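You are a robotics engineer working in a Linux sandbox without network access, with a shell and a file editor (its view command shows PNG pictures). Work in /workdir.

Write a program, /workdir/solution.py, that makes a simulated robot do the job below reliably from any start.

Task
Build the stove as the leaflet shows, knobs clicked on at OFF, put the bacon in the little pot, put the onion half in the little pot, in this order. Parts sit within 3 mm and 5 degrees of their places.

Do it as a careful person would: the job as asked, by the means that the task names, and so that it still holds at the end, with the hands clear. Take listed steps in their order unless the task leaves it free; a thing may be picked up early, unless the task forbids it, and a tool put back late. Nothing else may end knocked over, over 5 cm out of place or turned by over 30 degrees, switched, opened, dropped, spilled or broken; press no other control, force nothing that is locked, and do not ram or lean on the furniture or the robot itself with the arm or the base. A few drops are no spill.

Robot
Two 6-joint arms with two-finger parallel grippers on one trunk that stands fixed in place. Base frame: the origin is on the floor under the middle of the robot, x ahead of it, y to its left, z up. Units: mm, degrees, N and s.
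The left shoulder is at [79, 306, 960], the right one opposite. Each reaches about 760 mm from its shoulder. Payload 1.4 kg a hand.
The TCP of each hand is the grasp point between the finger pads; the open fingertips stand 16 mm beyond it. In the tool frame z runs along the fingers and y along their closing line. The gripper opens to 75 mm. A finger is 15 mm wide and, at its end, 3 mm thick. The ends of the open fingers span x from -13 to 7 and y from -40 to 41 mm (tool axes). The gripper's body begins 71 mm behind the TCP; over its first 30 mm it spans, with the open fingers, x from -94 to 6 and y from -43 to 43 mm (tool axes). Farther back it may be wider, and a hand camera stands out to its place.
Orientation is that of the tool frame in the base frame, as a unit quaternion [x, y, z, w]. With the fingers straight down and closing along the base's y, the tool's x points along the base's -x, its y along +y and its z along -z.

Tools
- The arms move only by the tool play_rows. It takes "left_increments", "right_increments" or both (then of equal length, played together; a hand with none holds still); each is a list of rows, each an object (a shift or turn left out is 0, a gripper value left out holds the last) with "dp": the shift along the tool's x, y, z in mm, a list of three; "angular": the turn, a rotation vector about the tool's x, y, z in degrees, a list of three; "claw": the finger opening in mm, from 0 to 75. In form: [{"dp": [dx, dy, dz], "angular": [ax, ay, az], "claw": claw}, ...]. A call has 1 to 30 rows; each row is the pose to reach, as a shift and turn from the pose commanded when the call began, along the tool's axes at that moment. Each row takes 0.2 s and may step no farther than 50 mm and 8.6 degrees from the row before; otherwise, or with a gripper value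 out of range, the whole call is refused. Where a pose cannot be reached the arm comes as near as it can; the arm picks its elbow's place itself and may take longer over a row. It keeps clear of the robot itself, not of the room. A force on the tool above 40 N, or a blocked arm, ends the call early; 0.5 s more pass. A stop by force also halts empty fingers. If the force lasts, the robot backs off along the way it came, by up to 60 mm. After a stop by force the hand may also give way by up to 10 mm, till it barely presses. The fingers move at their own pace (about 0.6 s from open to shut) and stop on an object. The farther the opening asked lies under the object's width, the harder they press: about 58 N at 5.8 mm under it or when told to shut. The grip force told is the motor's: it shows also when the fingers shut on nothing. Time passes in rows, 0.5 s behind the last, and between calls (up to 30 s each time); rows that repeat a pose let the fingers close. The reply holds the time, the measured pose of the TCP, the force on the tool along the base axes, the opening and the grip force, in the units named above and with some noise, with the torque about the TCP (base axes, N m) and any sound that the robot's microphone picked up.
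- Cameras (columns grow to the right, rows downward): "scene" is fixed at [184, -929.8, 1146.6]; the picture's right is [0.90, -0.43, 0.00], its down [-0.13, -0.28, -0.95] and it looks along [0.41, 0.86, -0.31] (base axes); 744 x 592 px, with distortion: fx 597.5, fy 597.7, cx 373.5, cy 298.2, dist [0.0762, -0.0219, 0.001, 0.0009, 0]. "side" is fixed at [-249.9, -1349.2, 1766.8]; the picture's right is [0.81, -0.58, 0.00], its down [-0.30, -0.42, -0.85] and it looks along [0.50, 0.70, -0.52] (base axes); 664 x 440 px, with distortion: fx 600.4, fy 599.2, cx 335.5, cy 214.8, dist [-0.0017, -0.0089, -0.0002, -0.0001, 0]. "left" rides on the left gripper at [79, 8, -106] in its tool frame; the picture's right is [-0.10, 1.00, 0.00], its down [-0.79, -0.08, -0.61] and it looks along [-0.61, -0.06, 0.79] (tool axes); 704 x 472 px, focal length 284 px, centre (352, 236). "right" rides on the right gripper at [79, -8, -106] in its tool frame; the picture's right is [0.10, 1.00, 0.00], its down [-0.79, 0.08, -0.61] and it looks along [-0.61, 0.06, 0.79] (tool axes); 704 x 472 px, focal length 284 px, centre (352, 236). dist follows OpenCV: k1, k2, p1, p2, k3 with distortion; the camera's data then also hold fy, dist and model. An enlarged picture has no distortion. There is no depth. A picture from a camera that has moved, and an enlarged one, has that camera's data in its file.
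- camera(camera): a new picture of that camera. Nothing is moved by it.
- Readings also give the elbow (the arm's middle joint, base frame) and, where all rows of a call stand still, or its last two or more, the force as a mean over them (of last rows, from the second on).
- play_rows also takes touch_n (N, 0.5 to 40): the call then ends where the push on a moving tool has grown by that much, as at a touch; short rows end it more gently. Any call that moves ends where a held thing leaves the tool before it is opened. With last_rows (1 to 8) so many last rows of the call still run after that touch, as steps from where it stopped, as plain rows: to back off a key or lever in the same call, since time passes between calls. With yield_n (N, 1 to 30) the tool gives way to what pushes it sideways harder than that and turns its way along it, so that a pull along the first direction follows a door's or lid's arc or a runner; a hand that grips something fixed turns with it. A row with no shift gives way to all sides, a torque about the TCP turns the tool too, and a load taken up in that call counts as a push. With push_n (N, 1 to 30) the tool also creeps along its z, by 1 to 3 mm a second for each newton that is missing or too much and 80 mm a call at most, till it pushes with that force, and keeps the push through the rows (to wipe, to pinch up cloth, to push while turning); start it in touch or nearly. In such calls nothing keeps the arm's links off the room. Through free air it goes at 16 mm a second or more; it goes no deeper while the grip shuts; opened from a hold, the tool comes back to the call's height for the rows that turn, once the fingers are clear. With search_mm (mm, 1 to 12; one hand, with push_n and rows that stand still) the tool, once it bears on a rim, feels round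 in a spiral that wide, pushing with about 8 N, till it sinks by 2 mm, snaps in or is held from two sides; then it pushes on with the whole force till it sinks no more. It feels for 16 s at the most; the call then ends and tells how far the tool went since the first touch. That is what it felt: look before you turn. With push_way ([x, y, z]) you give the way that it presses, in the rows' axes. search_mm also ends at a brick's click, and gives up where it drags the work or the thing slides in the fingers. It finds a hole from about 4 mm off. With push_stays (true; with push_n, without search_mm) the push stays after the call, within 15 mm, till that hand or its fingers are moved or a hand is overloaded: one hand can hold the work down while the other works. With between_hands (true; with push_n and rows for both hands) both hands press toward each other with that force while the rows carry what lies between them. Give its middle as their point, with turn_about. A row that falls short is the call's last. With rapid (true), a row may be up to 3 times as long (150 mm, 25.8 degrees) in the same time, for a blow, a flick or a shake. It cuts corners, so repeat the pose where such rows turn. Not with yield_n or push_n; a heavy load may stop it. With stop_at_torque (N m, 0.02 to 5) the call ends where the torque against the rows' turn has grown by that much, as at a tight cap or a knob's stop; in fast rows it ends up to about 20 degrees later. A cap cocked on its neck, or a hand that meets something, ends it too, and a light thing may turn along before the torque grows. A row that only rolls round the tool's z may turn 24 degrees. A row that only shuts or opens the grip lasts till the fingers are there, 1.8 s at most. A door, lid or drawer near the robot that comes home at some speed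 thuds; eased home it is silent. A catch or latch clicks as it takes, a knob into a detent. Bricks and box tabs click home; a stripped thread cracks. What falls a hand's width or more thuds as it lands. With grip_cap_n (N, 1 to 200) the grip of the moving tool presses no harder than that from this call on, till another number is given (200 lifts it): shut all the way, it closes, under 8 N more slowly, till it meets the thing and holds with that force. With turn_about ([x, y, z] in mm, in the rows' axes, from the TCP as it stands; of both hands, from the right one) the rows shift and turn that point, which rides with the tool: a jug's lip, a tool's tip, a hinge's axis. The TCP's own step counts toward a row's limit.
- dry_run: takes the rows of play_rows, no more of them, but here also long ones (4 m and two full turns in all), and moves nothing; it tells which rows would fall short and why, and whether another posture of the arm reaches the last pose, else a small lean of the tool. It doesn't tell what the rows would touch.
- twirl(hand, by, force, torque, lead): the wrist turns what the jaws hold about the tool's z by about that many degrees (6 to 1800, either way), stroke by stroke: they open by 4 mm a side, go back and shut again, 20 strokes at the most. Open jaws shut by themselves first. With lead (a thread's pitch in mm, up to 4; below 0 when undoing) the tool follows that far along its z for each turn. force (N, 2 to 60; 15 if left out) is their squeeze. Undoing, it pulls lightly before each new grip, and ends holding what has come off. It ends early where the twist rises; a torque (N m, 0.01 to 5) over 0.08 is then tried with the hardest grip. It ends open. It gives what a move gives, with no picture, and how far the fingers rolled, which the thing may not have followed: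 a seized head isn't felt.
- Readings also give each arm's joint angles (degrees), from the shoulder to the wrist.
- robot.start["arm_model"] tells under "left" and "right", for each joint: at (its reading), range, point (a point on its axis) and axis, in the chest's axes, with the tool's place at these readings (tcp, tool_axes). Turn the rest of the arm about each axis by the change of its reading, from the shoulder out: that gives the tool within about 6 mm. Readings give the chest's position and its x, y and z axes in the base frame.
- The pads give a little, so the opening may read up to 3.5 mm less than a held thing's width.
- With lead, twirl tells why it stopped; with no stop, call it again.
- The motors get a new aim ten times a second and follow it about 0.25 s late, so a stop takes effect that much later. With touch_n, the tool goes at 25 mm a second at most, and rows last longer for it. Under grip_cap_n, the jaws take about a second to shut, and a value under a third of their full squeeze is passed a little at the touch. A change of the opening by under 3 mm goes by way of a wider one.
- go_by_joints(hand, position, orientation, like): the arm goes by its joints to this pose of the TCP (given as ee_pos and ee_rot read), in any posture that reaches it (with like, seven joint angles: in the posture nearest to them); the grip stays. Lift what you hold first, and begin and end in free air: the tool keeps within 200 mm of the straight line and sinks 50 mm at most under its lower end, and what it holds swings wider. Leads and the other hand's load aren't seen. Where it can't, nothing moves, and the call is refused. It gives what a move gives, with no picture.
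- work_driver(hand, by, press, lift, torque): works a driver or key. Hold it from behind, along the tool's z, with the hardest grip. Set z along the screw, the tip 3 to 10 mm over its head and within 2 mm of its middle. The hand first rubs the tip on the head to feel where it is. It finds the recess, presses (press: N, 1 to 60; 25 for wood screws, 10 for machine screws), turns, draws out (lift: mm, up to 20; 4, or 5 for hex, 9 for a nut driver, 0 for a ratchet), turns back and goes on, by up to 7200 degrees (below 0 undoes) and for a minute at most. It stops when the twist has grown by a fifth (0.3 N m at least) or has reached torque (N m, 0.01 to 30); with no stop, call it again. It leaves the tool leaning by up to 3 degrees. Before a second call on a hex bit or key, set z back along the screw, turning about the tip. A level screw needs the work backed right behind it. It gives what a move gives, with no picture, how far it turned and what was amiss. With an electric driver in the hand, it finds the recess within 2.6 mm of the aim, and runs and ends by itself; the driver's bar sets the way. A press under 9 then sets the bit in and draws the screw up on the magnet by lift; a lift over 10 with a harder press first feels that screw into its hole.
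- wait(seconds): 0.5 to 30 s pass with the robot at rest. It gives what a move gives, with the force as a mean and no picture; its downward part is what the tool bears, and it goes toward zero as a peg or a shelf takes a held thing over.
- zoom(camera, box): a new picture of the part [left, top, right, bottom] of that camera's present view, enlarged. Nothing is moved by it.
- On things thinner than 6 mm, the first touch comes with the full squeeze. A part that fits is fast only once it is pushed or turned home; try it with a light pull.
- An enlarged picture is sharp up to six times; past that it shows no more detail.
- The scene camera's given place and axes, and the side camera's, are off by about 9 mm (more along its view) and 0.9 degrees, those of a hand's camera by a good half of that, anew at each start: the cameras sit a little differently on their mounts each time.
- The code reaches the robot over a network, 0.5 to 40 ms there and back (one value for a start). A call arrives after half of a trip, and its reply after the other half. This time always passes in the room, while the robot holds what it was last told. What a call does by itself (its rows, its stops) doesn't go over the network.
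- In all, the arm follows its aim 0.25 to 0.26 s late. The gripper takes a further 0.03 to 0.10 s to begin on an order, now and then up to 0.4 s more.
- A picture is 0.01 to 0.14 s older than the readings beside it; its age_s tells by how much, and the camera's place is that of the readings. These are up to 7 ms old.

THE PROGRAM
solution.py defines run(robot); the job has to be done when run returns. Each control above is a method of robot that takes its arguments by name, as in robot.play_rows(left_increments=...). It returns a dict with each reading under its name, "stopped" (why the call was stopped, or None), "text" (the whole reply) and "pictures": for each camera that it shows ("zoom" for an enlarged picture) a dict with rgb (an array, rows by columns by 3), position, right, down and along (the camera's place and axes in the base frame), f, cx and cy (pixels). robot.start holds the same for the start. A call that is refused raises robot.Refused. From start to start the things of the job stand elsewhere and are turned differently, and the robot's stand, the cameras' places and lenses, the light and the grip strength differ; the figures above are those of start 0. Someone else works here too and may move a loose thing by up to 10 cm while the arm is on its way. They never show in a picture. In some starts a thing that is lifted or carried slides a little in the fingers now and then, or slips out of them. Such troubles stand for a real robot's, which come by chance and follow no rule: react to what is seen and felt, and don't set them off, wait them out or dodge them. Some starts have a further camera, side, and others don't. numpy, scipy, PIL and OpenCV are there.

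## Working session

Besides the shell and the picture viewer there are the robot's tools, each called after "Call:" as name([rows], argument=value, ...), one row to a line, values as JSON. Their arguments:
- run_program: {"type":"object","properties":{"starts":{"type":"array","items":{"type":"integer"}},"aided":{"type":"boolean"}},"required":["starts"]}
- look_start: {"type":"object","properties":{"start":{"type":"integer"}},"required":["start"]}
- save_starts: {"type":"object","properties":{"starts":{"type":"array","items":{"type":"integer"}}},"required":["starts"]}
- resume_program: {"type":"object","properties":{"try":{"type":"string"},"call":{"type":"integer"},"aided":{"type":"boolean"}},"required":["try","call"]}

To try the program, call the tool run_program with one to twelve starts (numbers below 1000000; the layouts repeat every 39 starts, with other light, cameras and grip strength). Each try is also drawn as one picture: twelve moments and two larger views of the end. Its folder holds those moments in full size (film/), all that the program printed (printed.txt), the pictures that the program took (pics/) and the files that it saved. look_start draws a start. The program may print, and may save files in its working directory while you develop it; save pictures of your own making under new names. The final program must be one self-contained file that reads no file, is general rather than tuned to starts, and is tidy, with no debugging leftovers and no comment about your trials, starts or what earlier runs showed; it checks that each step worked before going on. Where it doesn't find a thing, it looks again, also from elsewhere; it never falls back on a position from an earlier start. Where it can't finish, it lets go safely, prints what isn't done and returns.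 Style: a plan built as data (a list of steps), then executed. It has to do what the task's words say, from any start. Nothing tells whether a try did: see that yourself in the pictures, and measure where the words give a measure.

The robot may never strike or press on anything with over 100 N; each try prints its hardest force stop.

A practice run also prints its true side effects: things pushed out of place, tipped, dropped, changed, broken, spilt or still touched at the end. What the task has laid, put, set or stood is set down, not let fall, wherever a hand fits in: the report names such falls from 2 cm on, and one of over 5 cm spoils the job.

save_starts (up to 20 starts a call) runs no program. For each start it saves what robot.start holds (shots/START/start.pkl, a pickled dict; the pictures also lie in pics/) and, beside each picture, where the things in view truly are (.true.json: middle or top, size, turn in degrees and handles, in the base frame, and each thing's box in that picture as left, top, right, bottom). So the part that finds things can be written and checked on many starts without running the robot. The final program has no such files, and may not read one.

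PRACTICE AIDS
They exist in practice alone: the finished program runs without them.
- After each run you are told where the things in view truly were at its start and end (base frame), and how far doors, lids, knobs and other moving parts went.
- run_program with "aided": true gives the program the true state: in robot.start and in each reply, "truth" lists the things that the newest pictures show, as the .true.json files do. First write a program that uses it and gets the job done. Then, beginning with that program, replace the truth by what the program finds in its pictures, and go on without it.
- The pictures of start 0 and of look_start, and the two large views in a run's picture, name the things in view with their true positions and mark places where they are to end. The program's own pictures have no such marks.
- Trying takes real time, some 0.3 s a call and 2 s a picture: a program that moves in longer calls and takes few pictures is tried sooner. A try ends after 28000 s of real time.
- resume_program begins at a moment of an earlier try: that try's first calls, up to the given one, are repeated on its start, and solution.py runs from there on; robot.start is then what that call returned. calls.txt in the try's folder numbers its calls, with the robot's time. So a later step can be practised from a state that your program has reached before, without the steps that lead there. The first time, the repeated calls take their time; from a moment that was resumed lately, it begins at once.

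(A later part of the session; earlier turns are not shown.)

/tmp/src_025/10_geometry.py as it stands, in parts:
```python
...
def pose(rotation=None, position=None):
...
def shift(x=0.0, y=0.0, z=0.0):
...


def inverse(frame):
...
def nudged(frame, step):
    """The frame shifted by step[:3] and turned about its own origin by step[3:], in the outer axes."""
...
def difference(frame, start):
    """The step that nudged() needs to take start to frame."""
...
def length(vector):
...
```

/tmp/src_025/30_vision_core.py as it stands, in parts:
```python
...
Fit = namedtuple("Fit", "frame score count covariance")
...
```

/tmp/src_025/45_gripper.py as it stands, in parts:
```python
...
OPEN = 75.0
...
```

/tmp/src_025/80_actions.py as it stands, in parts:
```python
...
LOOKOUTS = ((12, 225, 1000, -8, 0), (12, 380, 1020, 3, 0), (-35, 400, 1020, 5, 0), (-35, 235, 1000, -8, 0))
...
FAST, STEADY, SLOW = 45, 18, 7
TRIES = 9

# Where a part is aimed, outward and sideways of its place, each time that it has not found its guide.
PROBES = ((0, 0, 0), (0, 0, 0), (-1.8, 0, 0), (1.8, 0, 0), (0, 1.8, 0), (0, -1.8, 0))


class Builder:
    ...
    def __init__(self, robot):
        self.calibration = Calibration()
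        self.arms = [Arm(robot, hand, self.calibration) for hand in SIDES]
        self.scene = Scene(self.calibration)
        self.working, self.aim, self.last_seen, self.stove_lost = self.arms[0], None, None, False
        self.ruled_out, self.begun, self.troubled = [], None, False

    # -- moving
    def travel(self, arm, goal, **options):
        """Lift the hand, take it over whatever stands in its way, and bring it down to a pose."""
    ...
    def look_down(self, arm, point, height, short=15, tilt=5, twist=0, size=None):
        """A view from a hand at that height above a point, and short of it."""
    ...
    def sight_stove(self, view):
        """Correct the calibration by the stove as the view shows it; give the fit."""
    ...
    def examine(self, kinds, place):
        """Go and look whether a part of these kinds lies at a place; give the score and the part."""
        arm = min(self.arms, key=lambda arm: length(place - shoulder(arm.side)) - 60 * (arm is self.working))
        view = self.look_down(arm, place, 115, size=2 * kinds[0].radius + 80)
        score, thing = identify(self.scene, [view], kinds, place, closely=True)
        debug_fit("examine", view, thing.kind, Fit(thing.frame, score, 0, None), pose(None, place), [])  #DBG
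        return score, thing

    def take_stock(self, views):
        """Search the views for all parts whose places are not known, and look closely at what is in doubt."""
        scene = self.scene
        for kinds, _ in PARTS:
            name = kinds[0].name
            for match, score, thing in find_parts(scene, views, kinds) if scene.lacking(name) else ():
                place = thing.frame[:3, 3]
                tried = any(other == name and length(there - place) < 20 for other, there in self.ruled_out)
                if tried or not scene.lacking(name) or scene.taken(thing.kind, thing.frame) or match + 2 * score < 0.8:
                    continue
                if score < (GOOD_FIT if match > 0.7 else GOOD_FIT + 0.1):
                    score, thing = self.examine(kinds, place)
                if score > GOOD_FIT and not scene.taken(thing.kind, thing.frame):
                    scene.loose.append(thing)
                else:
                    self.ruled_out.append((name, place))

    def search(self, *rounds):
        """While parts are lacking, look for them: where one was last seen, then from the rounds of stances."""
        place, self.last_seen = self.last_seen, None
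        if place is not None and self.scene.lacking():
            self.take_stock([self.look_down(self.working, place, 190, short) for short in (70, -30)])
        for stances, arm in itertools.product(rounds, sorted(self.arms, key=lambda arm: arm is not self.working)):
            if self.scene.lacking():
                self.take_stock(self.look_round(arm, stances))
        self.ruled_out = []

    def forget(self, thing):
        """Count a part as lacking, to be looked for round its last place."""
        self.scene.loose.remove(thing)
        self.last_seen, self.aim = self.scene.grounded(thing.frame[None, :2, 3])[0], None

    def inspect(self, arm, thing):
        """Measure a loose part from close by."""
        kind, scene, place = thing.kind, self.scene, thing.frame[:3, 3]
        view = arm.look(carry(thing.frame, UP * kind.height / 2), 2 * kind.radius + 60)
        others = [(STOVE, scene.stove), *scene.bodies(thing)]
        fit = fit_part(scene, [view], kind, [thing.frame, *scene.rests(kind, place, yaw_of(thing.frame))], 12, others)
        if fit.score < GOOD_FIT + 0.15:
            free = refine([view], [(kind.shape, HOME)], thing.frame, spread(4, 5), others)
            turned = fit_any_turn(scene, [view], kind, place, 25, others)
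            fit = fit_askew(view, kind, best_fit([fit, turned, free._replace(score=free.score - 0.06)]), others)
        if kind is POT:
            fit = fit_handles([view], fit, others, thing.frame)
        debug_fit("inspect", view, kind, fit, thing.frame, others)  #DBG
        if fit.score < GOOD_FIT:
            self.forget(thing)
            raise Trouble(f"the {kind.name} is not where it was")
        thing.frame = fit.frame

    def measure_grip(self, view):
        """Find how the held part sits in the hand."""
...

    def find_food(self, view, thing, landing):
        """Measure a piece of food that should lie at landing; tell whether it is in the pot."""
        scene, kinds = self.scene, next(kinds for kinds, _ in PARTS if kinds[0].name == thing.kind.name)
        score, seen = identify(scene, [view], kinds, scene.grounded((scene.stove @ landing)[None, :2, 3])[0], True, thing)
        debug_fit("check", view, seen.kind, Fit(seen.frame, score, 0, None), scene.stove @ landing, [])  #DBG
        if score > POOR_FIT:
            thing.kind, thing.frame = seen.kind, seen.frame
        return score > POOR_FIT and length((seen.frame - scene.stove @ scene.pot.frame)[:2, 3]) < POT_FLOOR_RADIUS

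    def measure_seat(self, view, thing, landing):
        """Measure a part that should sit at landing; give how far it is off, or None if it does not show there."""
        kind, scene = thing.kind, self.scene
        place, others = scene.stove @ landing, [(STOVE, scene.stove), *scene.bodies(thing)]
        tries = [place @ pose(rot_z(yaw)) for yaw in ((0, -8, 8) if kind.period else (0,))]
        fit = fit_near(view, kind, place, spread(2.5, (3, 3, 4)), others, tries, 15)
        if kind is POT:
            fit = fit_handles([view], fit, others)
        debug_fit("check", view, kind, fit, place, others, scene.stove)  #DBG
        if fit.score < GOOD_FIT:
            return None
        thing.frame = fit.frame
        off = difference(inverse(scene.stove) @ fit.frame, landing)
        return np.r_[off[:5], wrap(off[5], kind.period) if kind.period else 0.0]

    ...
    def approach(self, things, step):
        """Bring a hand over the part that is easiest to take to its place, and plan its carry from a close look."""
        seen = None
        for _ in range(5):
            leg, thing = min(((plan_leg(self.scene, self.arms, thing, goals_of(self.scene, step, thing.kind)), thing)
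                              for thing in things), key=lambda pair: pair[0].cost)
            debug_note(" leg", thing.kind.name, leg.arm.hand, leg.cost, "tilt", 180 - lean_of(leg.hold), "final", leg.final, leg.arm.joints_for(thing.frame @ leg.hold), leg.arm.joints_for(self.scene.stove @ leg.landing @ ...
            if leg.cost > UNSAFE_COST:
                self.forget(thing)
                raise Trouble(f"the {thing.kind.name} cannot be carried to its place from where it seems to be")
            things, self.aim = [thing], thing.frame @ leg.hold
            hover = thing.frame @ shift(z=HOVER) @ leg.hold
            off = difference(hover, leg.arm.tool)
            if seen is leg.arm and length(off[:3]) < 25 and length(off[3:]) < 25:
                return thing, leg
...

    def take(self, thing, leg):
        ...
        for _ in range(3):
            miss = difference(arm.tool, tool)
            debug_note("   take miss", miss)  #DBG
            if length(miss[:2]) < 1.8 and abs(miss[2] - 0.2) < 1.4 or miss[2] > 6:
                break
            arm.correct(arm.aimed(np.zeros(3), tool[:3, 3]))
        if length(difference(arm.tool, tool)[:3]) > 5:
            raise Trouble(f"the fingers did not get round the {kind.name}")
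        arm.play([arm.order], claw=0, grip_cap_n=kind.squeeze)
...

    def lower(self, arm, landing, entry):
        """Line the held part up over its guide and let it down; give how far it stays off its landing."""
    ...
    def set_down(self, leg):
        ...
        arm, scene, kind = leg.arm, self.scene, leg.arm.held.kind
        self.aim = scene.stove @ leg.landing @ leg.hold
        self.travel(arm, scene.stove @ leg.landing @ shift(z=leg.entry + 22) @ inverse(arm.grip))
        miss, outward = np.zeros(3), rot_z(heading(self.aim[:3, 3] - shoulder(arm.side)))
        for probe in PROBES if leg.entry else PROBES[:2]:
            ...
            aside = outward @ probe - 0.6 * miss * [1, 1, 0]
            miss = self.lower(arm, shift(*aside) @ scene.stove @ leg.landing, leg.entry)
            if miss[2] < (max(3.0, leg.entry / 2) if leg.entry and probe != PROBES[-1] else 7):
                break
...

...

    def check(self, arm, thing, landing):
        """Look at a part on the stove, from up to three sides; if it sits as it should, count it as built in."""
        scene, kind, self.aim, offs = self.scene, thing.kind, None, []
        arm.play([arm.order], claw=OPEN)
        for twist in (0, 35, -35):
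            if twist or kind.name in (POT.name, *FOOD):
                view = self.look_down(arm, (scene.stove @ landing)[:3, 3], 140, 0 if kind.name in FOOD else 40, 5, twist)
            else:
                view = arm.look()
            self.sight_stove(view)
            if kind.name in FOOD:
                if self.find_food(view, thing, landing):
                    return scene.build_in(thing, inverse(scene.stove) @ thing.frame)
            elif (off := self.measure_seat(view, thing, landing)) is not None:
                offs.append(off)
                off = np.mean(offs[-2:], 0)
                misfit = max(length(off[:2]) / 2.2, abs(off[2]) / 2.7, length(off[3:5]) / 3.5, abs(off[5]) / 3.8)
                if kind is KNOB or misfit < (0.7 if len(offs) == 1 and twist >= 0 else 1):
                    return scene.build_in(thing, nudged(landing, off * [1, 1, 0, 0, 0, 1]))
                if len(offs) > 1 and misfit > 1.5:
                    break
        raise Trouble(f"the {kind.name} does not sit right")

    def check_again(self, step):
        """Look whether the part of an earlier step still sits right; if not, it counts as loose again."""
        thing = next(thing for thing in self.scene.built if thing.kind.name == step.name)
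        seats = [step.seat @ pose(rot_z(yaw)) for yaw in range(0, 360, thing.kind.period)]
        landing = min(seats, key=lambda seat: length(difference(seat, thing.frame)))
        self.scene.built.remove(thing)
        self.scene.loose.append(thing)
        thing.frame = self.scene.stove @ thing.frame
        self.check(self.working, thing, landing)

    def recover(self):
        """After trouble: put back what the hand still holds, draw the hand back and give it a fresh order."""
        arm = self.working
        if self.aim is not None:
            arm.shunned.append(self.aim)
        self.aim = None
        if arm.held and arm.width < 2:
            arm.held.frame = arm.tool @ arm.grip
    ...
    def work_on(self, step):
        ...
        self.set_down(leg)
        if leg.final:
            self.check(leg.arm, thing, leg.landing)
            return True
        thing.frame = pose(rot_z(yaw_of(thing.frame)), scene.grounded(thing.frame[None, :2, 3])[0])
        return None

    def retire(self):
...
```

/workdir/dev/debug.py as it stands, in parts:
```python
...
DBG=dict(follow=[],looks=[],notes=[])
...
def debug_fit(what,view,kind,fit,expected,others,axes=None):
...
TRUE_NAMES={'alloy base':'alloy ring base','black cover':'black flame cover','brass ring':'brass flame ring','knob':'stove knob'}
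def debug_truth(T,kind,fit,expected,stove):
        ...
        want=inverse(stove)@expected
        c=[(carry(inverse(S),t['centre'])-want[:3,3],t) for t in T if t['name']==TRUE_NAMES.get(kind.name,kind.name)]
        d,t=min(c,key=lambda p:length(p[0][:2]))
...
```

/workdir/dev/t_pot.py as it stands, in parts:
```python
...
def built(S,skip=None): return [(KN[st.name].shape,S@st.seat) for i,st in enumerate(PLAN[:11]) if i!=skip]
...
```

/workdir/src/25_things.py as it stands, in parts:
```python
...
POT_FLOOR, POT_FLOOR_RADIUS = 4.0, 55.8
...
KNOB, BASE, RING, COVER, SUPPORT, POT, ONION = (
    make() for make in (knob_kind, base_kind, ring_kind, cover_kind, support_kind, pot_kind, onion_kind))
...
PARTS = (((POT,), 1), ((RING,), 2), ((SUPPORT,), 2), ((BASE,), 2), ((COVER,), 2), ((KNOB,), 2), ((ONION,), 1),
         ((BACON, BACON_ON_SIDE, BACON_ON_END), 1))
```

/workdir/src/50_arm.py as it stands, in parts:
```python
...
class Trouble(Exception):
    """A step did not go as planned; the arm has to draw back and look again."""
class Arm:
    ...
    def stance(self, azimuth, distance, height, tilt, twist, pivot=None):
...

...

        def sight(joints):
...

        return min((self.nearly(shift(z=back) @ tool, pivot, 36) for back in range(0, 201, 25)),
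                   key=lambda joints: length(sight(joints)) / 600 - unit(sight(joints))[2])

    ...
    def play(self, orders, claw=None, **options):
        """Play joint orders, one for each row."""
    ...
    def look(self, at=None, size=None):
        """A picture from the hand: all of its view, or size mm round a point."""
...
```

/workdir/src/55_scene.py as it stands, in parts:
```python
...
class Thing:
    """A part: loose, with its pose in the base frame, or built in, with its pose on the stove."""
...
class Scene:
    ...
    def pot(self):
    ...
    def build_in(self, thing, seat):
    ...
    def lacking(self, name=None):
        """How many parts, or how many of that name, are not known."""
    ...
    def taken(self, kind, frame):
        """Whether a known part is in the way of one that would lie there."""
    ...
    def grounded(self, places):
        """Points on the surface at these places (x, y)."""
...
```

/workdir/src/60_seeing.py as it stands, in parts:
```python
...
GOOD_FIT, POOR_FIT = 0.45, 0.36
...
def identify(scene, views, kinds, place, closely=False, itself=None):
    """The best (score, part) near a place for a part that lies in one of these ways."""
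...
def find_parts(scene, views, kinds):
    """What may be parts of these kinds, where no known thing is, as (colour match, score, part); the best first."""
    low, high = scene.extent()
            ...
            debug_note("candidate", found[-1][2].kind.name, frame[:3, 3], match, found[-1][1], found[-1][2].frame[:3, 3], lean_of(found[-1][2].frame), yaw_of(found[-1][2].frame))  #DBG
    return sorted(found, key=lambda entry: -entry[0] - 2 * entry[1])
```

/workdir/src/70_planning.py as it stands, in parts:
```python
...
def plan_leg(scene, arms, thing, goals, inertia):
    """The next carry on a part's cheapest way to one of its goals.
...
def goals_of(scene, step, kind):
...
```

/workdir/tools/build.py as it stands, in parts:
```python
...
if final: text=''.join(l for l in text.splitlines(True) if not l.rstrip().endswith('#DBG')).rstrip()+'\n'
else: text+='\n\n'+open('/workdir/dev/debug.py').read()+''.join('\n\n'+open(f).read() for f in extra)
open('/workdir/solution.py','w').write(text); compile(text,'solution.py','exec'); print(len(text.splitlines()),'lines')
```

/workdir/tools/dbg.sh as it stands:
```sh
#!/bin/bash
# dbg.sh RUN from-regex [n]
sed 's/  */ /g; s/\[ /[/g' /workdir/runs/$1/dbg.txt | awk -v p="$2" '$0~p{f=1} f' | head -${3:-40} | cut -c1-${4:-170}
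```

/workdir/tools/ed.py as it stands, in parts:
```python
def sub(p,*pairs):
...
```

```bash
cd /workdir/tools && export OMP_NUM_THREADS=1 OPENBLAS_NUM_THREADS=1; python - <<'E'
from ed import sub
sub('50_arm.py',("length(sight(joints)) / 600","length(sight(joints)) / 900"))
sub('80_actions.py',
("""        self.ruled_out, self.begun, self.troubled = [], None, False
""","""        self.ruled_out, self.given_up, self.begun, self.troubled = [], [], None, False
        self.allowance = np.zeros(6)
"""),
("""        score, thing = identify(self.scene, [view], kinds, place, closely=True)
        debug_fit("examine", view, thing.kind, Fit(thing.frame, score, 0, None), pose(None, place), [])  #DBG
        return score, thing
""","""        score, thing = identify(self.scene, [view], kinds, place, closely=True)
        debug_fit("examine", view, thing.kind, Fit(thing.frame, score, 0, None), pose(None, place), [])  #DBG
        return score * (length((thing.frame[:3, 3] - place)[:2]) < 32), thing
"""),
(("""        scene = self.scene
        for kinds, _ in PARTS:
            name = kinds[0].name""","    def search(self"),'''        def times_in(records, thing):
            return sum(name == thing.kind.name and length(there - thing.frame[:3, 3]) < 25 for name, there in records)

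        def worth(candidate):
            match, score, thing = candidate
            return match + 2 * score - 0.45 * times_in(self.given_up, thing) - 9 * times_in(self.ruled_out, thing)

        scene = self.scene
        for kinds, _ in PARTS:
            name = kinds[0].name
            for candidate in sorted(find_parts(scene, views, kinds) if scene.lacking(name) else (), key=worth)[::-1]:
                match, score, thing = candidate
                place = thing.frame[:3, 3]
                if not scene.lacking(name) or scene.taken(thing.kind, thing.frame) or worth(candidate) < 0.8:
                    continue
                if score < (GOOD_FIT if match > 0.7 else GOOD_FIT + 0.1):
                    score, thing = self.examine(kinds, place)
                if score > GOOD_FIT and not scene.taken(thing.kind, thing.frame):
                    scene.loose.append(thing)
                else:
                    self.ruled_out.append((name, place))

'''),
("""        self.scene.loose.remove(thing)
        self.last_seen,""","""        self.scene.loose.remove(thing)
        self.given_up.append((thing.kind.name, thing.frame[:3, 3]))
        self.last_seen,"""),
("""        if fit.score < GOOD_FIT:
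            raise Trouble(f"the {arm.held.kind.name} does not show in the hand")""","""        if fit.score < POOR_FIT - 0.04:
            raise Trouble(f"the {arm.held.kind.name} does not show in the hand")"""),
("""        thing.frame = fit.frame
        off = difference(inverse(scene.stove) @ fit.frame, landing)
""","""        sight = fit.frame[:3, 3] - view.frame[:3, 3]
        thing.frame = shift(*-sight * length(sight) / view.f * SEEMING_DEPTH) @ fit.frame
        off = difference(inverse(scene.stove) @ thing.frame, landing)
"""),
("""TRIES = 9
""","""TRIES = 9

# Blur makes a part look smaller, and so farther away: by this share of its distance for each mm that a pixel spans.
SEEMING_DEPTH = 0.0055
"""),
("""        for _ in range(5):
            leg, thing = min(((plan_leg(self.scene, self.arms, thing, goals_of(self.scene, step, thing.kind)), thing)
                              for thing in things), key=lambda pair: pair[0].cost)
""","""        for inertia in (3, 3, 7, 12, 18):
            legs = [(plan_leg(self.scene, self.arms, thing, goals_of(self.scene, step, thing.kind), inertia), thing)
                    for thing in things]
            leg, thing = min(legs, key=lambda pair: pair[0].cost)
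"""),
("""        if length(difference(arm.tool, tool)[:3]) > 5:
""","""        miss = difference(arm.tool, tool)
        if max(length(miss[:2]), abs(miss[2])) > 4.8:
"""),
("""            miss = self.lower(arm, shift(*aside) @ scene.stove @ leg.landing, leg.entry)
""","""            miss = self.lower(arm, shift(*aside) @ scene.stove @ landing, leg.entry)
"""),
("""        self.aim = scene.stove @ leg.landing @ leg.hold
        self.travel(arm, scene.stove @ leg.landing @ shift(z=leg.entry + 22) @ inverse(arm.grip))
""","""        landing = nudged(leg.landing, self.allowance * (leg.final and kind is POT))
        self.aim = scene.stove @ landing @ leg.hold
        self.travel(arm, scene.stove @ landing @ shift(z=leg.entry + 22) @ inverse(arm.grip))
"""),
(("    def check(self, arm, thing, landing):","    def check_again"),'''    def check(self, arm, thing, landing):
        """Look at a part on the stove, from up to three sides; if it sits as it should, count it as built in."""
        scene, kind, offs = self.scene, thing.kind, []
        for twist in (0, 35, -35):
            if twist or kind is POT:
                view = self.look_down(arm, (scene.stove @ landing)[:3, 3], 140, 40, 5, twist, 300)
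            else:
                view = arm.look()
            self.sight_stove(view)
            if (off := self.measure_seat(view, thing, landing)) is not None:
                offs.append(off)
                off = np.mean(offs[-2:], 0)
                misfit = max(length(off[:2]) / 2.2, abs(off[2]) / 2.7, length(off[3:5]) / 3.5, abs(off[5]) / 3.8)
                if kind is KNOB or misfit < (0.7 if len(offs) == 1 and twist >= 0 else 1):
                    return scene.build_in(thing, nudged(landing, off * [1, 1, 0, 0, 0, 1]))
                if len(offs) > 1 and misfit > 1.5:
                    break
        if offs and kind is POT and misfit < 3:
            self.allowance = np.clip(self.allowance - 0.6 * np.mean(offs, 0) * [1, 1, 0, 0, 0, 1], -4, 4)
        raise Trouble(f"the {kind.name} does not sit right")

    def check_food(self, arm, thing, landing):
        """Look into the pot for a piece of food. If it does not show there, it may show nowhere else either."""
        scene, kinds = self.scene, next(kinds for kinds, _ in PARTS if kinds[0].name == thing.kind.name)
        for twist in (0, 35, -35):
            view = self.look_down(arm, (scene.stove @ landing)[:3, 3], 140, 0, 5, twist, 300)
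            self.sight_stove(view)
            place = scene.grounded((scene.stove @ landing)[None, :2, 3])[0]
            score, seen = identify(scene, [view], kinds, place, True, thing)
            debug_fit("check", view, seen.kind, Fit(seen.frame, score, 0, None), scene.stove @ landing, [])  #DBG
            if score > POOR_FIT and length((seen.frame - scene.stove @ scene.pot.frame)[:2, 3]) < POT_FLOOR_RADIUS:
                thing.kind = seen.kind
                return scene.build_in(thing, inverse(scene.stove) @ seen.frame)
        self.forget(thing)
        self.search(LOOKOUTS)
        if not scene.lacking(thing.kind.name):
            raise Trouble(f"the {thing.kind.name} lies outside the pot")
        return scene.built.append(Thing(thing.kind, landing))

'''),
(("    def find_food(self","    def measure_seat"),""),
("""        if leg.final:
            self.check(leg.arm, thing, leg.landing)
            return True
""","""        if leg.final:
            self.aim = None
            leg.arm.play([leg.arm.order], claw=OPEN)
            (self.check_food if step.seat is None else self.check)(leg.arm, thing, leg.landing)
            return True
"""))
sub('60_seeing.py',("""as (colour match, score, part); the best first.""","""as (colour match, score, part)."""),
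("""    return sorted(found, key=lambda entry: -entry[0] - 2 * entry[1])""","""    return found"""))
E
cd ..; python - <<'E'
s=open('dev/debug.py').read()
s=s.replace("for t in T if t['name']==TRUE_NAMES.get(kind.name,kind.name)]","for t in T if t['name']==TRUE_NAMES.get(kind.name,kind.name) and 'centre' in t]")
open('dev/debug.py','w').write(s)
E
python tools/build.py; grep -n "onion" runs/025_start1/printed.txt runs/025_start6/printed.txt; tools/dbg.sh 025_start1 "STEP put the onion" 30; python tools/lay.py 2 20
```

```text
2118 lines
STEP put the onion half in the little pot 820.33
 leg onion half right 25.43 tilt 16.00 final False [-11.73 42.83 99.57 29.63 82.11 40.57] [22.28 38.53 105.04 21.31 90.77 2.24]
 inspect #58 onion half 0.83 105 [-2.91 0.2 0.26 0.38 0.07 0.01] lean 19.26 z 744.91
 leg onion half right 23.14 tilt 16.00 final False [-11.95 42.47 100.28 29.46 81.72 40.39] [22.28 38.53 105.04 21.31 90.77 2.24]
 take miss [-0.49 -0.19 -1.15 0.25 0.25 -0.22]
 gripped 42.20 44 12.00 [0.03 0.91 -2.28 0.24 0. -0.36]
 in hand #59 onion half 0.65 79 [-1.07 0.02 1.81 -0.49 1.06 0.24] lean 1.24 z 767.20
 stove 0.46 586.00 [-1.46 0.11 0.52 -0. -0.45 0.04]
 line up [0. 2.03 0. 0.11 0.1 0. ]
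 lowered [0.61 0.79 -0.56 0.01 -0.15 -0.23] (-1.40 0.00 1.60)
STEP put the onion half in the little pot 866.90
 leg onion half left 14.01 tilt 44.00 final True [51.22 54.05 86.12 -3.32 90.55 1.07] [22.54 55.95 55.13 36.49 59.38 -37.97]
 inspect #60 onion half 0.46 103 [-0.42 2.39 -1.15 -0.32 -0.2 -0. ] lean 0.37 z 746.35
 leg onion half left 12.99 tilt 44.00 final True [51.06 53.4 87.45 -4.38 90.41 0.99] [22.54 55.88 54.81 36.89 59.38 -37.97]
 take miss [0.37 0.08 -0.14 -0.01 -0.12 -0.32]
 gripped 40.20 44 11.70 [0.47 -0.4 -0.15 -0.18 -0.09 -0.49]
 in hand #61 onion half 0.46 106 [5.49 -0.5 4.61 0.85 22.04 1.02] lean 22.33 z 907.49
 stove 0.00 0 [-548.24 -126.92 -791.23 0. 0. 89.84]
 line up [0. 1.06 0. 0.06 -0.35 0. ]
 line up [0. 1.03 0. 0.14 -0. 0. ]
 lowered [1.42 -0.52 6.5 -0.39 -0.1 0.03] (-1.00 0.90 5.30)
 lowered [2.24 -0.95 7.39 -0.62 -0.35 0.13] (-1.60 1.20 7.00)
 stove 0.57 222.80 [-1.86 0.93 0.28 0.02 -0.55 0.16]
 check #62 onion half 0.67 0 [2.19 1.35 -6.69 -0.05 -0.18 -49.97] lean 0.18 z 845.11
STEP see that the little pot still sits right 962.29
 stove 0.51 1062.50 [-1.32 -0. 1.1 0.31 -0.13 0.06]
 check #63 little pot 0.64 280 [0.94 1. -0.51 0.47 0.49 177.92] lean 0.44 z 840.09
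 no truth KeyError('centre')
2 A(285,405,758) A(377,405,758) bac(258,-317,753) C(235,-198,755|T27) C(462,-48,756) R(237,158,746) R(513,398,755) pot(468,-188,777|y-90) oni(350,-266,763) P(282,549,774) P(470,548,774) K(232,-117,760|T32) K(343,-128,762) STOVE(418,173,775|y93)
3 A(352,441,754|T10) A(473,512,758) bac(333,-75,761|T20) C(436,14,756) C(609,60,756) R(323,92,751|T12) R(576,514,755) pot(568,-88,777|y-90) oni(427,-129,763) P(405,654,774) P(576,630,774) K(329,-11,759|T24) K(460,-57,762) STOVE(520,276,775|y-89)
4 A(393,469,758) A(563,458,758) bac(404,-131,762) C(388,185,747) C(480,-83,756) R(404,46,753|T15) R(422,309,746) pot(622,-199,777|y11) oni(498,-165,763) P(401,626,774) P(612,620,774) K(365,-28,753) K(545,26,762) STOVE(585,225,775|y-90)
5 A(360,299,749) A(564,508,758) bac(314,-93,755|T90) C(517,29,756) C(622,2,756) R(341,398,746) R(382,-158,755) pot(583,-139,777|y-145) oni(450,-127,763) P(378,702,772|T7) P(570,648,774) K(353,-33,762) K(447,-40,762) STOVE(535,275,775|y-90)
6 A(404,451,758) A(464,363,758) bac(375,-297,759|T14) C(416,-35,749|T6) C(556,-386,747) R(401,89,746) R(413,199,746) pot(627,-240,777|y-109) oni(408,-204,763) P(418,571,771|T6) P(612,589,772|T7) K(365,-121,753) K(510,-132,762) STOVE(585,125,775|y-90)
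7 A(378,336,758) A(477,355,758) bac(366,-354,753) C(375,195,747) C(514,-110,756) R(361,-139,755) R(605,336,755) pot(588,-263,777|y-71) oni(403,-260,763) P(374,492,774) P(548,491,774) K(326,-217,758|T21) K(443,-178,762) STOVE(535,125,775|y-90)
8 A(385,355,758) A(477,355,758) bac(344,-232,762) C(356,-374,747) C(391,-105,756) R(358,-5,746) R(580,355,755) pot(568,-238,777|y-90) oni(451,-297,763) P(384,570,772|T6) P(570,498,774) K(324,-86,753) K(443,-178,762) STOVE(500,169,775|y174)
9 A(289,219,749) A(335,355,758) bac(342,-247,762) C(320,55,747) C(573,-109,756) R(271,-97,746) R(512,338,755) pot(540,-246,777|y-89) oni(417,-249,763) P(326,568,771|T6) P(520,498,774) K(251,-255,753) K(410,-100,762) STOVE(485,125,775|y-90)
10 A(266,314,749) A(268,434,758) bac(275,-137,762) C(260,171,747) C(502,-3,756) R(260,28,755) R(527,451,755) pot(463,-231,776|y-158|T9) oni(330,-274,754) P(264,588,774) P(418,617,774) K(275,-78,762) K(370,-67,762) STOVE(446,223,775|y-90)
11 A(228,430,749) A(264,307,749) bac(263,-188,758|T21) C(261,149,747) C(461,30,756) R(282,52,755) R(391,495,755) pot(481,-139,777|y-166) oni(348,-115,763) P(283,681,774) P(470,648,774) K(247,-49,762) K(343,-28,762) STOVE(435,275,775|y-90)
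12 A(266,207,749) A(305,441,758) bac(222,-203,753) C(258,-65,756) C(370,-98,756) R(273,78,746) R(514,337,755) pot(468,-238,777|y-90) oni(353,-318,763) P(277,570,771|T6) P(441,516,774) K(258,-147,762) K(343,-178,762) STOVE(435,125,775|y-90)
13 A(293,335,758) A(309,-1,749) bac(318,-367,762) C(368,-164,756) C(512,-148,756) R(285,-112,752|T14) R(405,302,755) pot(528,-380,776|y-65|T10) oni(390,-346,763) P(309,520,771|T5) P(503,525,773|T8) K(268,-290,753) K(413,-237,762) STOVE(470,79,775|y89)
14 A(360,185,749) A(366,278,749) bac(377,-225,762) C(362,53,747) C(470,-98,756) R(377,-161,755) R(589,332,755) pot(568,-238,777|y-90) oni(448,-265,763) P(412,498,774) P(583,543,774) K(295,-82,753) K(443,-178,762) STOVE(535,125,775|y-90)
15 A(353,511,758) A(427,455,758) bac(299,-148,762) C(302,146,747) C(551,2,756) R(314,303,746) R(572,437,755) pot(518,-138,777|y-90) oni(401,-100,763) P(354,630,774) P(520,696,771|T6) K(273,44,753) K(413,-12,762) STOVE(485,225,775|y-90)
16 A(265,76,749) A(335,356,758) bac(278,-248,762) C(265,-379,747) C(391,-150,756) R(259,184,746) R(522,-102,755) pot(486,-295,777|y39) oni(348,-265,763) P(289,511,774) P(447,514,774) K(219,-217,753) K(324,-160,762) STOVE(435,125,775|y-90)
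17 A(240,287,749) A(320,489,758) bac(278,-165,762) C(404,9,756) C(492,-4,756) R(241,-234,751|T12) R(418,441,755) pot(468,-138,777|y-90) oni(343,-197,763) P(284,657,772|T7) P(470,598,774) K(220,-99,753) K(361,-110,762) STOVE(443,224,775|y-89)
18 A(294,446,758) A(312,239,749) bac(312,-193,762) C(313,127,747) C(548,14,756) R(332,2,755) R(489,429,755) pot(540,-162,777|y106) oni(305,-286,754) P(324,623,774) P(501,629,774) K(267,-77,753) K(408,-96,762) STOVE(485,225,775|y-90)
19 A(266,269,749) A(279,424,758) bac(315,-235,759|T15) C(267,39,756) C(494,10,756) R(270,159,746) R(449,440,755) pot(468,-138,777|y-90) oni(364,-165,763) P(280,668,772|T6) P(470,598,774) K(286,-122,762) K(364,-47,762) STOVE(435,225,775|y-90)
```

Call:
run_program(starts=[2,3,4,7,8,9], aided=true)

```text
start 2: the program ran to its end; ended at 860 s after 438 calls; force stops 0; side effects: none; picture: runs/027_start2/film.png
truly, at the start (base frame, mm): table stove middle [418.0, 173.0, 775.0], turned 93.0 degrees; alloy ring base middle [285.0, 405.0, 758.0], turned -90.0 degrees; brass flame ring middle [513.0, 398.0, 755.0], turned -46.0 degrees; black flame cover middle [235.0, -198.0, 755.0], turned -121.0 degrees; pan support middle [282.0, 549.0, 774.0], turned -175.0 degrees; alloy ring base middle [377.0, 405.0, 758.0], turned -90.0 degrees; brass flame ring middle [237.0, 158.0, 746.0], turned -59.0 degrees; black flame cover middle [462.0, -48.0, 756.0], turned -90.0 degrees; pan support middle [470.0, 548.0, 774.0], turned -45.0 degrees; little pot middle [468.0, -188.0, 777.0], turned -90.0 degrees; stove knob middle [232.0, -117.0, 760.0], turned 58.0 degrees; stove knob middle [343.0, -128.0, 762.0], turned -90.0 degrees; bacon middle [258.0, -317.0, 753.0], turned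 -105.0 degrees; little pot top [468.0, -188.0, 753.0], turned 90.0 degrees; onion half middle [350.0, -266.0, 763.0], turned -143.0 degrees; stove grate board middle [400.0, 490.0, 759.0], turned -90.0 degrees
truly, at the end (base frame, mm): table stove middle [418.0, 173.0, 775.0], turned 93.0 degrees; alloy ring base middle [385.0, 253.0, 806.0], turned -155.0 degrees; brass flame ring middle [395.0, 91.0, 815.0], turned -71.0 degrees; black flame cover middle [385.0, 252.0, 823.0], turned -61.0 degrees; pan support middle [395.0, 91.0, 817.0], turned 93.0 degrees; alloy ring base middle [394.0, 90.0, 806.0], turned -145.0 degrees; brass flame ring middle [385.0, 252.0, 815.0], turned -54.0 degrees; black flame cover middle [395.0, 91.0, 823.0], turned -65.0 degrees; pan support middle [386.0, 253.0, 817.0], turned -87.0 degrees; little pot middle [452.0, -148.0, 777.0], turned -104.0 degrees; stove knob middle [492.0, 222.0, 809.0], turned 92.0 degrees; stove knob middle [496.0, 132.0, 809.0], turned 93.0 degrees; bacon middle [258.0, -317.0, 753.0], turned -105.0 degrees; little pot top [452.0, -148.0, 753.0], turned 76.0 degrees; onion half middle [350.0, -266.0, 763.0], turned -143.0 degrees; stove grate board middle [400.0, 490.0, 759.0], turned -90.0 degrees
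no hold on the knob was found
the knob is not where it was
no hold on the black cover was found
no hold on the black cover was found
the black cover does not sit right
the left arm did not get there: stopped in row 18 (left hand): the arm was blocked; the commanded pose is now the measured one
the left arm did not get there: stopped in row 8 (left hand): the arm was blocked; the commanded pose is now the measured one
the little pot is not where it was
the left arm did not get there: stopped in row 1 (left hand): the arm was blocked; the commanded pose is now the measured one
the stove is not where it was
the left arm did not get there: stopped in row 2 (left hand): the arm was blocked; the commanded pose is now the measured one
the left camera does not show the stove
the left camera does not show the stove
the left camera does not show the stove
the left camera does not show the stove
the left camera does not show the stove
not done: put the little pot on the right support
not done: put the bacon in the little pot
not done: put the onion half in the little pot
not done: see that the little pot still sits right

start 3: the program ran to its end; ended at 516 s after 264 calls; force stops 0; side effects: none; picture: runs/027_start3/film.png
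truly, at the start (base frame, mm): table stove middle [520.0, 276.0, 775.0], turned -89.0 degrees; alloy ring base middle [352.0, 441.0, 754.0], turned 79.0 degrees; brass flame ring middle [576.0, 514.0, 755.0], turned -89.0 degrees; black flame cover middle [436.0, 14.0, 756.0], turned 19.0 degrees; pan support middle [405.0, 654.0, 774.0], turned -44.0 degrees; alloy ring base middle [473.0, 512.0, 758.0], turned -89.0 degrees; brass flame ring middle [323.0, 92.0, 751.0], turned -51.0 degrees; black flame cover middle [609.0, 60.0, 756.0], turned -96.0 degrees; pan support middle [576.0, 630.0, 774.0], turned -91.0 degrees; little pot middle [568.0, -88.0, 777.0], turned -90.0 degrees; stove knob middle [329.0, -11.0, 759.0], turned -173.0 degrees; stove knob middle [460.0, -57.0, 762.0], turned -121.0 degrees; bacon middle [333.0, -75.0, 761.0], turned 158.0 degrees; little pot top [568.0, -88.0, 753.0], turned 90.0 degrees; onion half middle [427.0, -129.0, 763.0], turned -155.0 degrees; little pot board middle [500.0, -40.0, 759.0], turned -90.0 degrees
truly, at the end (base frame, mm): table stove middle [520.0, 276.0, 775.0], turned -89.0 degrees; alloy ring base middle [551.0, 195.0, 806.0], turned -8.0 degrees; brass flame ring middle [551.0, 195.0, 815.0], turned -127.0 degrees; black flame cover middle [546.0, 358.0, 823.0], turned 61.0 degrees; pan support middle [546.0, 360.0, 817.0], turned -88.0 degrees; alloy ring base middle [546.0, 359.0, 806.0], turned -98.0 degrees; brass flame ring middle [546.0, 358.0, 815.0], turned 2.0 degrees; black flame cover middle [551.0, 195.0, 823.0], turned -114.0 degrees; pan support middle [549.0, 195.0, 817.0], turned -179.0 degrees; little pot middle [550.0, 195.0, 870.0], turned -89.0 degrees; stove knob middle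 [445.0, 230.0, 809.0], turned -90.0 degrees; stove knob middle [443.0, 320.0, 809.0], turned -90.0 degrees; bacon middle [577.0, 188.0, 859.0], turned -100.0 degrees; little pot top [550.0, 195.0, 846.0], turned 91.0 degrees; onion half middle [533.0, 199.0, 860.0], turned -117.0 degrees; stove grate board middle [494.0, 597.0, 759.0], turned -89.0 degrees
the left arm did not get there: stopped in row 11 (left hand): the held thing left the tool; the commanded pose is now the measured one

start 4: the program ran to its end; ended at 654 s after 317 calls; force stops 0; side effects: none; picture: runs/027_start4/film.png
truly, at the start (base frame, mm): table stove middle [585.0, 225.0, 775.0], turned -90.0 degrees; alloy ring base middle [393.0, 469.0, 758.0], turned -14.0 degrees; brass flame ring middle [422.0, 309.0, 746.0], turned -59.0 degrees; black flame cover middle [388.0, 185.0, 747.0], turned -81.0 degrees; pan support middle [401.0, 626.0, 774.0], turned -135.0 degrees; alloy ring base middle [563.0, 458.0, 758.0], turned 13.0 degrees; brass flame ring middle [404.0, 46.0, 753.0], turned -20.0 degrees; black flame cover middle [480.0, -83.0, 756.0], turned 69.0 degrees; pan support middle [612.0, 620.0, 774.0], turned -45.0 degrees; little pot middle [622.0, -199.0, 777.0], turned 11.0 degrees; stove knob middle [365.0, -28.0, 753.0], turned 102.0 degrees; stove knob middle [545.0, 26.0, 762.0], turned -149.0 degrees; bacon middle [404.0, -131.0, 762.0], turned -46.0 degrees; little pot top [622.0, -199.0, 753.0], turned -169.0 degrees; onion half middle [498.0, -165.0, 763.0], turned -90.0 degrees; little pot board middle [550.0, -90.0, 759.0], turned -90.0 degrees
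truly, at the end (base frame, mm): table stove middle [585.0, 225.0, 775.0], turned -90.0 degrees; alloy ring base middle [613.0, 144.0, 806.0], turned -65.0 degrees; brass flame ring middle [613.0, 144.0, 815.0], turned -79.0 degrees; black flame cover middle [612.0, 144.0, 823.0], turned -50.0 degrees; pan support middle [612.0, 308.0, 817.0], turned -90.0 degrees; alloy ring base middle [613.0, 307.0, 806.0], turned 2.0 degrees; brass flame ring middle [614.0, 307.0, 815.0], turned 28.0 degrees; black flame cover middle [614.0, 306.0, 823.0], turned 118.0 degrees; pan support middle [612.0, 144.0, 817.0], turned -90.0 degrees; little pot middle [613.0, 143.0, 870.0], turned 91.0 degrees; stove knob middle [509.0, 270.0, 809.0], turned -88.0 degrees; stove knob middle [509.0, 180.0, 809.0], turned -90.0 degrees; bacon middle [639.0, 135.0, 859.0], turned -19.0 degrees; little pot top [613.0, 143.0, 846.0], turned -89.0 degrees; onion half middle [595.0, 148.0, 860.0], turned -58.0 degrees; stove grate board middle [542.0, 561.0, 759.0], turned -90.0 degrees
the left arm did not get there: stopped in row 10 (left hand): the held thing left the tool; the commanded pose is now the measured one
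the left arm did not get there: stopped in row 11 (left hand): the held thing left the tool; the commanded pose is now the measured one

start 7: the program ran to its end; ended at 510 s after 258 calls; force stops 0; side effects: none; picture: runs/027_start7/film.png
truly, at the start (base frame, mm): table stove middle [535.0, 125.0, 775.0], turned -90.0 degrees; alloy ring base middle [378.0, 336.0, 758.0], turned 6.0 degrees; brass flame ring middle [605.0, 336.0, 755.0], turned 158.0 degrees; black flame cover middle [375.0, 195.0, 747.0], turned -73.0 degrees; pan support middle [374.0, 492.0, 774.0], turned 64.0 degrees; alloy ring base middle [477.0, 355.0, 758.0], turned -90.0 degrees; brass flame ring middle [361.0, -139.0, 755.0], turned -2.0 degrees; black flame cover middle [514.0, -110.0, 756.0], turned 9.0 degrees; pan support middle [548.0, 491.0, 774.0], turned -78.0 degrees; little pot middle [588.0, -263.0, 777.0], turned -71.0 degrees; stove knob middle [326.0, -217.0, 758.0], turned 82.0 degrees; stove knob middle [443.0, -178.0, 762.0], turned -90.0 degrees; bacon middle [366.0, -354.0, 753.0], turned 29.0 degrees; little pot top [588.0, -263.0, 753.0], turned 109.0 degrees; onion half middle [403.0, -260.0, 763.0], turned -159.0 degrees; stove grate board middle [500.0, 440.0, 759.0], turned -90.0 degrees
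truly, at the end (base frame, mm): table stove middle [535.0, 125.0, 775.0], turned -90.0 degrees; alloy ring base middle [562.0, 207.0, 806.0], turned -13.0 degrees; brass flame ring middle [562.0, 43.0, 815.0], turned 147.0 degrees; black flame cover middle [563.0, 207.0, 823.0], turned -63.0 degrees; pan support middle [562.0, 207.0, 817.0], turned 0.0 degrees; alloy ring base middle [563.0, 43.0, 806.0], turned -120.0 degrees; brass flame ring middle [563.0, 207.0, 815.0], turned 39.0 degrees; black flame cover middle [562.0, 43.0, 823.0], turned 18.0 degrees; pan support middle [562.0, 42.0, 817.0], turned 180.0 degrees; little pot middle [563.0, 42.0, 870.0], turned -90.0 degrees; stove knob middle [459.0, 80.0, 809.0], turned -90.0 degrees; stove knob middle [459.0, 170.0, 809.0], turned -89.0 degrees; bacon middle [583.0, 62.0, 859.0], turned 130.0 degrees; little pot top [563.0, 42.0, 846.0], turned 90.0 degrees; onion half middle [571.0, 14.0, 860.0], turned -171.0 degrees; stove grate board middle [500.0, 440.0, 759.0], turned -90.0 degrees

start 8: the program ran to its end; ended at 643 s after 311 calls; force stops 0; side effects: none; picture: runs/027_start8/film.png
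truly, at the start (base frame, mm): table stove middle [500.0, 169.0, 775.0], turned 174.0 degrees; alloy ring base middle [385.0, 355.0, 758.0], turned -90.0 degrees; brass flame ring middle [580.0, 355.0, 755.0], turned -90.0 degrees; black flame cover middle [356.0, -374.0, 747.0], turned 112.0 degrees; pan support middle [384.0, 570.0, 772.0], turned 117.0 degrees; alloy ring base middle [477.0, 355.0, 758.0], turned -90.0 degrees; brass flame ring middle [358.0, -5.0, 746.0], turned 66.0 degrees; black flame cover middle [391.0, -105.0, 756.0], turned -97.0 degrees; pan support middle [570.0, 498.0, 774.0], turned -45.0 degrees; little pot middle [568.0, -238.0, 777.0], turned -90.0 degrees; stove knob middle [324.0, -86.0, 753.0], turned 41.0 degrees; stove knob middle [443.0, -178.0, 762.0], turned -90.0 degrees; bacon middle [344.0, -232.0, 762.0], turned 152.0 degrees; little pot top [568.0, -238.0, 753.0], turned 90.0 degrees; onion half middle [451.0, -297.0, 763.0], turned -34.0 degrees; stove grate board middle [500.0, 440.0, 759.0], turned -90.0 degrees
truly, at the end (base frame, mm): table stove middle [500.0, 169.0, 775.0], turned 175.0 degrees; alloy ring base middle [579.0, 134.0, 806.0], turned -154.0 degrees; brass flame ring middle [416.0, 149.0, 815.0], turned -85.0 degrees; black flame cover middle [417.0, 150.0, 823.0], turned -163.0 degrees; pan support middle [416.0, 149.0, 817.0], turned -5.0 degrees; alloy ring base middle [416.0, 149.0, 806.0], turned -125.0 degrees; brass flame ring middle [579.0, 134.0, 815.0], turned 51.0 degrees; black flame cover middle [579.0, 134.0, 823.0], turned -102.0 degrees; pan support middle [579.0, 134.0, 817.0], turned -95.0 degrees; little pot middle [416.0, 150.0, 870.0], turned -5.0 degrees; stove knob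 middle [552.0, 240.0, 809.0], turned 171.0 degrees; stove knob middle [462.0, 249.0, 809.0], turned 174.0 degrees; bacon middle [438.0, 144.0, 859.0], turned 156.0 degrees; little pot top [416.0, 150.0, 846.0], turned 175.0 degrees; onion half middle [409.0, 179.0, 860.0], turned 76.0 degrees; stove grate board middle [500.0, 440.0, 759.0], turned -90.0 degrees
the left arm did not get there: stopped in row 9 (left hand): the held thing left the tool; the commanded pose is now the measured one
the little pot does not sit right

start 9: the program ran to its end; ended at 656 s after 318 calls; force stops 0; side effects: none; picture: runs/027_start9/film.png
truly, at the start (base frame, mm): table stove middle [485.0, 125.0, 775.0], turned -90.0 degrees; alloy ring base middle [335.0, 355.0, 758.0], turned -90.0 degrees; brass flame ring middle [512.0, 338.0, 755.0], turned -78.0 degrees; black flame cover middle [573.0, -109.0, 756.0], turned 26.0 degrees; pan support middle [326.0, 568.0, 771.0], turned 88.0 degrees; alloy ring base middle [289.0, 219.0, 749.0], turned 130.0 degrees; brass flame ring middle [271.0, -97.0, 746.0], turned -165.0 degrees; black flame cover middle [320.0, 55.0, 747.0], turned -156.0 degrees; pan support middle [520.0, 498.0, 774.0], turned -45.0 degrees; little pot middle [540.0, -246.0, 777.0], turned -89.0 degrees; stove knob middle [251.0, -255.0, 753.0], turned 69.0 degrees; stove knob middle [410.0, -100.0, 762.0], turned 64.0 degrees; bacon middle [342.0, -247.0, 762.0], turned -143.0 degrees; little pot top [540.0, -246.0, 753.0], turned 91.0 degrees; onion half middle [417.0, -249.0, 763.0], turned -3.0 degrees; little pot board middle [471.0, -199.0, 759.0], turned -89.0 degrees
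truly, at the end (base frame, mm): table stove middle [485.0, 125.0, 775.0], turned -90.0 degrees; alloy ring base middle [512.0, 207.0, 806.0], turned -110.0 degrees; brass flame ring middle [513.0, 42.0, 815.0], turned -98.0 degrees; black flame cover middle [513.0, 42.0, 823.0], turned 36.0 degrees; pan support middle [513.0, 207.0, 817.0], turned 0.0 degrees; alloy ring base middle [513.0, 43.0, 806.0], turned 100.0 degrees; brass flame ring middle [513.0, 208.0, 815.0], turned -115.0 degrees; black flame cover middle [513.0, 208.0, 823.0], turned -115.0 degrees; pan support middle [514.0, 44.0, 817.0], turned -90.0 degrees; little pot middle [513.0, 44.0, 870.0], turned -91.0 degrees; stove knob middle [409.0, 80.0, 809.0], turned -90.0 degrees; stove knob middle [409.0, 170.0, 809.0], turned -89.0 degrees; bacon middle [543.0, 33.0, 859.0], turned -117.0 degrees; little pot top [513.0, 44.0, 846.0], turned 89.0 degrees; onion half middle [506.0, 71.0, 860.0], turned 46.0 degrees; stove grate board middle [450.0, 440.0, 759.0], turned -90.0 degrees
the left arm did not get there: stopped in row 9 (left hand): the held thing left the tool; the commanded pose is now the measured one
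the little pot does not sit right
the little pot does not sit right
```

```bash
cd /workdir; tools/dbg.sh 027_start2 "STEP put the little pot" 75 200
```

```text
STEP put the little pot on the right support 815.12
 leg little pot left 6.68 tilt 37.00 final True [46.43 60.38 57.12 25.55 95.06 6.39] [-10.94 -2.42 128.51 26.47 64.49 -38.89]
 inspect #77 little pot 0.62 286 [2.27 2.39 0.39 0.11 0.32 0.99] lean 0.58 z 757.96
 leg little pot left 4.31 tilt 37.00 final True [46.16 60.49 56.67 26.26 95.37 7.06] [-10.94 -2.42 128.51 26.47 64.49 -38.89]
 take miss [0.23 0.6 -0.21 0.26 0.13 0.13]
 gripped 4.90 3.50 60.00 [0.59 -0.27 -0.6 -0.11 0.16 0.33]
 REPLY stopped in row 18 (left hand): the arm was blocked; the commanded pose is now the measured one (stopped in row 18 (left hand): the arm was blocked; the commanded pose is now the measured one) (
TROUBLE the left arm did not get there: stopped in row 18 (left hand): the arm was blocked; the commanded pose is now the measured one
 REPLY stopped in row 8 (left hand): the arm was blocked; the commanded pose is now the measured one (stopped in row 8 (left hand): the arm was blocked; the commanded pose is now the measured one) (st
 REPLY None (heard: thud) (heard stops so far)
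STEP put the little pot on the right support 835.74
 leg little pot left 7.49 tilt 37.00 final True [56.56 64.04 49.78 29.32 92.59 3.39] [5.9 -19.65 141.92 29.41 65.21 -37. ]
 inspect #78 little pot 0.36 165 [-1.91 37.57 -9.91 6.91 -3.74 40.54] lean 8.27 z 748.05
TROUBLE the little pot is not where it was
STEP put the little pot on the right support 845.22
candidate little pot [445. -121. 757.05] 0.26 0.60 [441.81 -127.8 758.56] 0.43 -92.87
candidate little pot [395. -41. 757.05] 0.20 0.10 [396.99 -21.76 757.13] 0.25 -2.68
candidate little pot [340. -101. 757.05] 0.17 0.11 [323.55 -110.35 757.28] 0.11 105.60
candidate little pot [365. -66. 757.05] 0.17 0.11 [347.63 -56.44 756.88] 0.14 175.19
 leg little pot left 3.04 tilt 28.00 final True [55.11 58.64 56.63 36.66 90.88 1.87] [11.97 -13.91 135.27 34.81 75.06 -29.19]
 inspect #81 little pot 0.60 266 [0.83 -0.05 1.53 0.03 -0.62 0.63] lean 1.03 z 760.09
 leg little pot left 2.50 tilt 28.00 final True [55.31 58.48 56.82 36.32 91.73 2.36] [11.97 -13.91 135.27 34.81 75.06 -29.19]
 take miss [-1.28 0.5 -1.96 0.25 0.33 0.12]
 take miss [0.81 0.09 0.03 0.15 -0.31 0.32]
 REPLY stopped in row 1 (left hand): the arm was blocked; the commanded pose is now the measured one (stopped in row 1 (left hand): the arm was blocked; the commanded pose is now the measured one) (st
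TROUBLE the left arm did not get there: stopped in row 1 (left hand): the arm was blocked; the commanded pose is now the measured one
STEP put the little pot on the right support 867.60
 leg little pot left 5.29 tilt 22.00 final True [53.01 58.13 55.65 46.36 79.72 -27.73] [6.33 -8.79 129.17 51.42 69.24 -66.54]
 inspect #82 little pot 0.62 249 [0.83 -0.68 -2.31 -0.58 0.38 -0. ] lean 0.72 z 757.78
 leg little pot left 4.22 tilt 22.00 final True [52.7 58.21 55.99 45.72 79.01 -27.8 ] [6.33 -8.79 129.17 51.42 69.24 -66.54]
 take miss [0.09 0.15 -1.28 0.14 0. -0.09]
 take miss [0.23 0.09 0.66 0.1 -0.07 -0.08]
 gripped 4.80 3.50 59.40 [-0.09 0.44 0.92 0.17 0.02 -0.02]
 kept/slid 0.58 257.64 0.63 255.41 1.15
 in hand #83 little pot 0.58 257 [2.46 -1.58 0.08 1.54 0.95 -0.55] lean 2.48 z 869.34
 stove 0.34 337.27 [-1.96 0.95 2.14 0.47 -0.39 -0.35]
TROUBLE the stove is not where it was
 line up [0. 1.25 0. -0.73 -0.12 0. ]
 REPLY stopped in row 2 (left hand): the arm was blocked; the commanded pose is now the measured one (stopped in row 2 (left hand): the arm was blocked; the commanded pose is now the measured one) (st
STEP put the little pot on the right support 902.89
TROUBLE the left camera does not show the stove
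STEP put the little pot on the right support 940.48
TROUBLE the left camera does not show the stove
STEP put the little pot on the right support 979.02
TROUBLE the left camera does not show the stove
STEP put the little pot on the right support 1019.38
TROUBLE the left camera does not show the stove
STEP put the little pot on the right support 1059.24
TROUBLE the left camera does not show the stove
```

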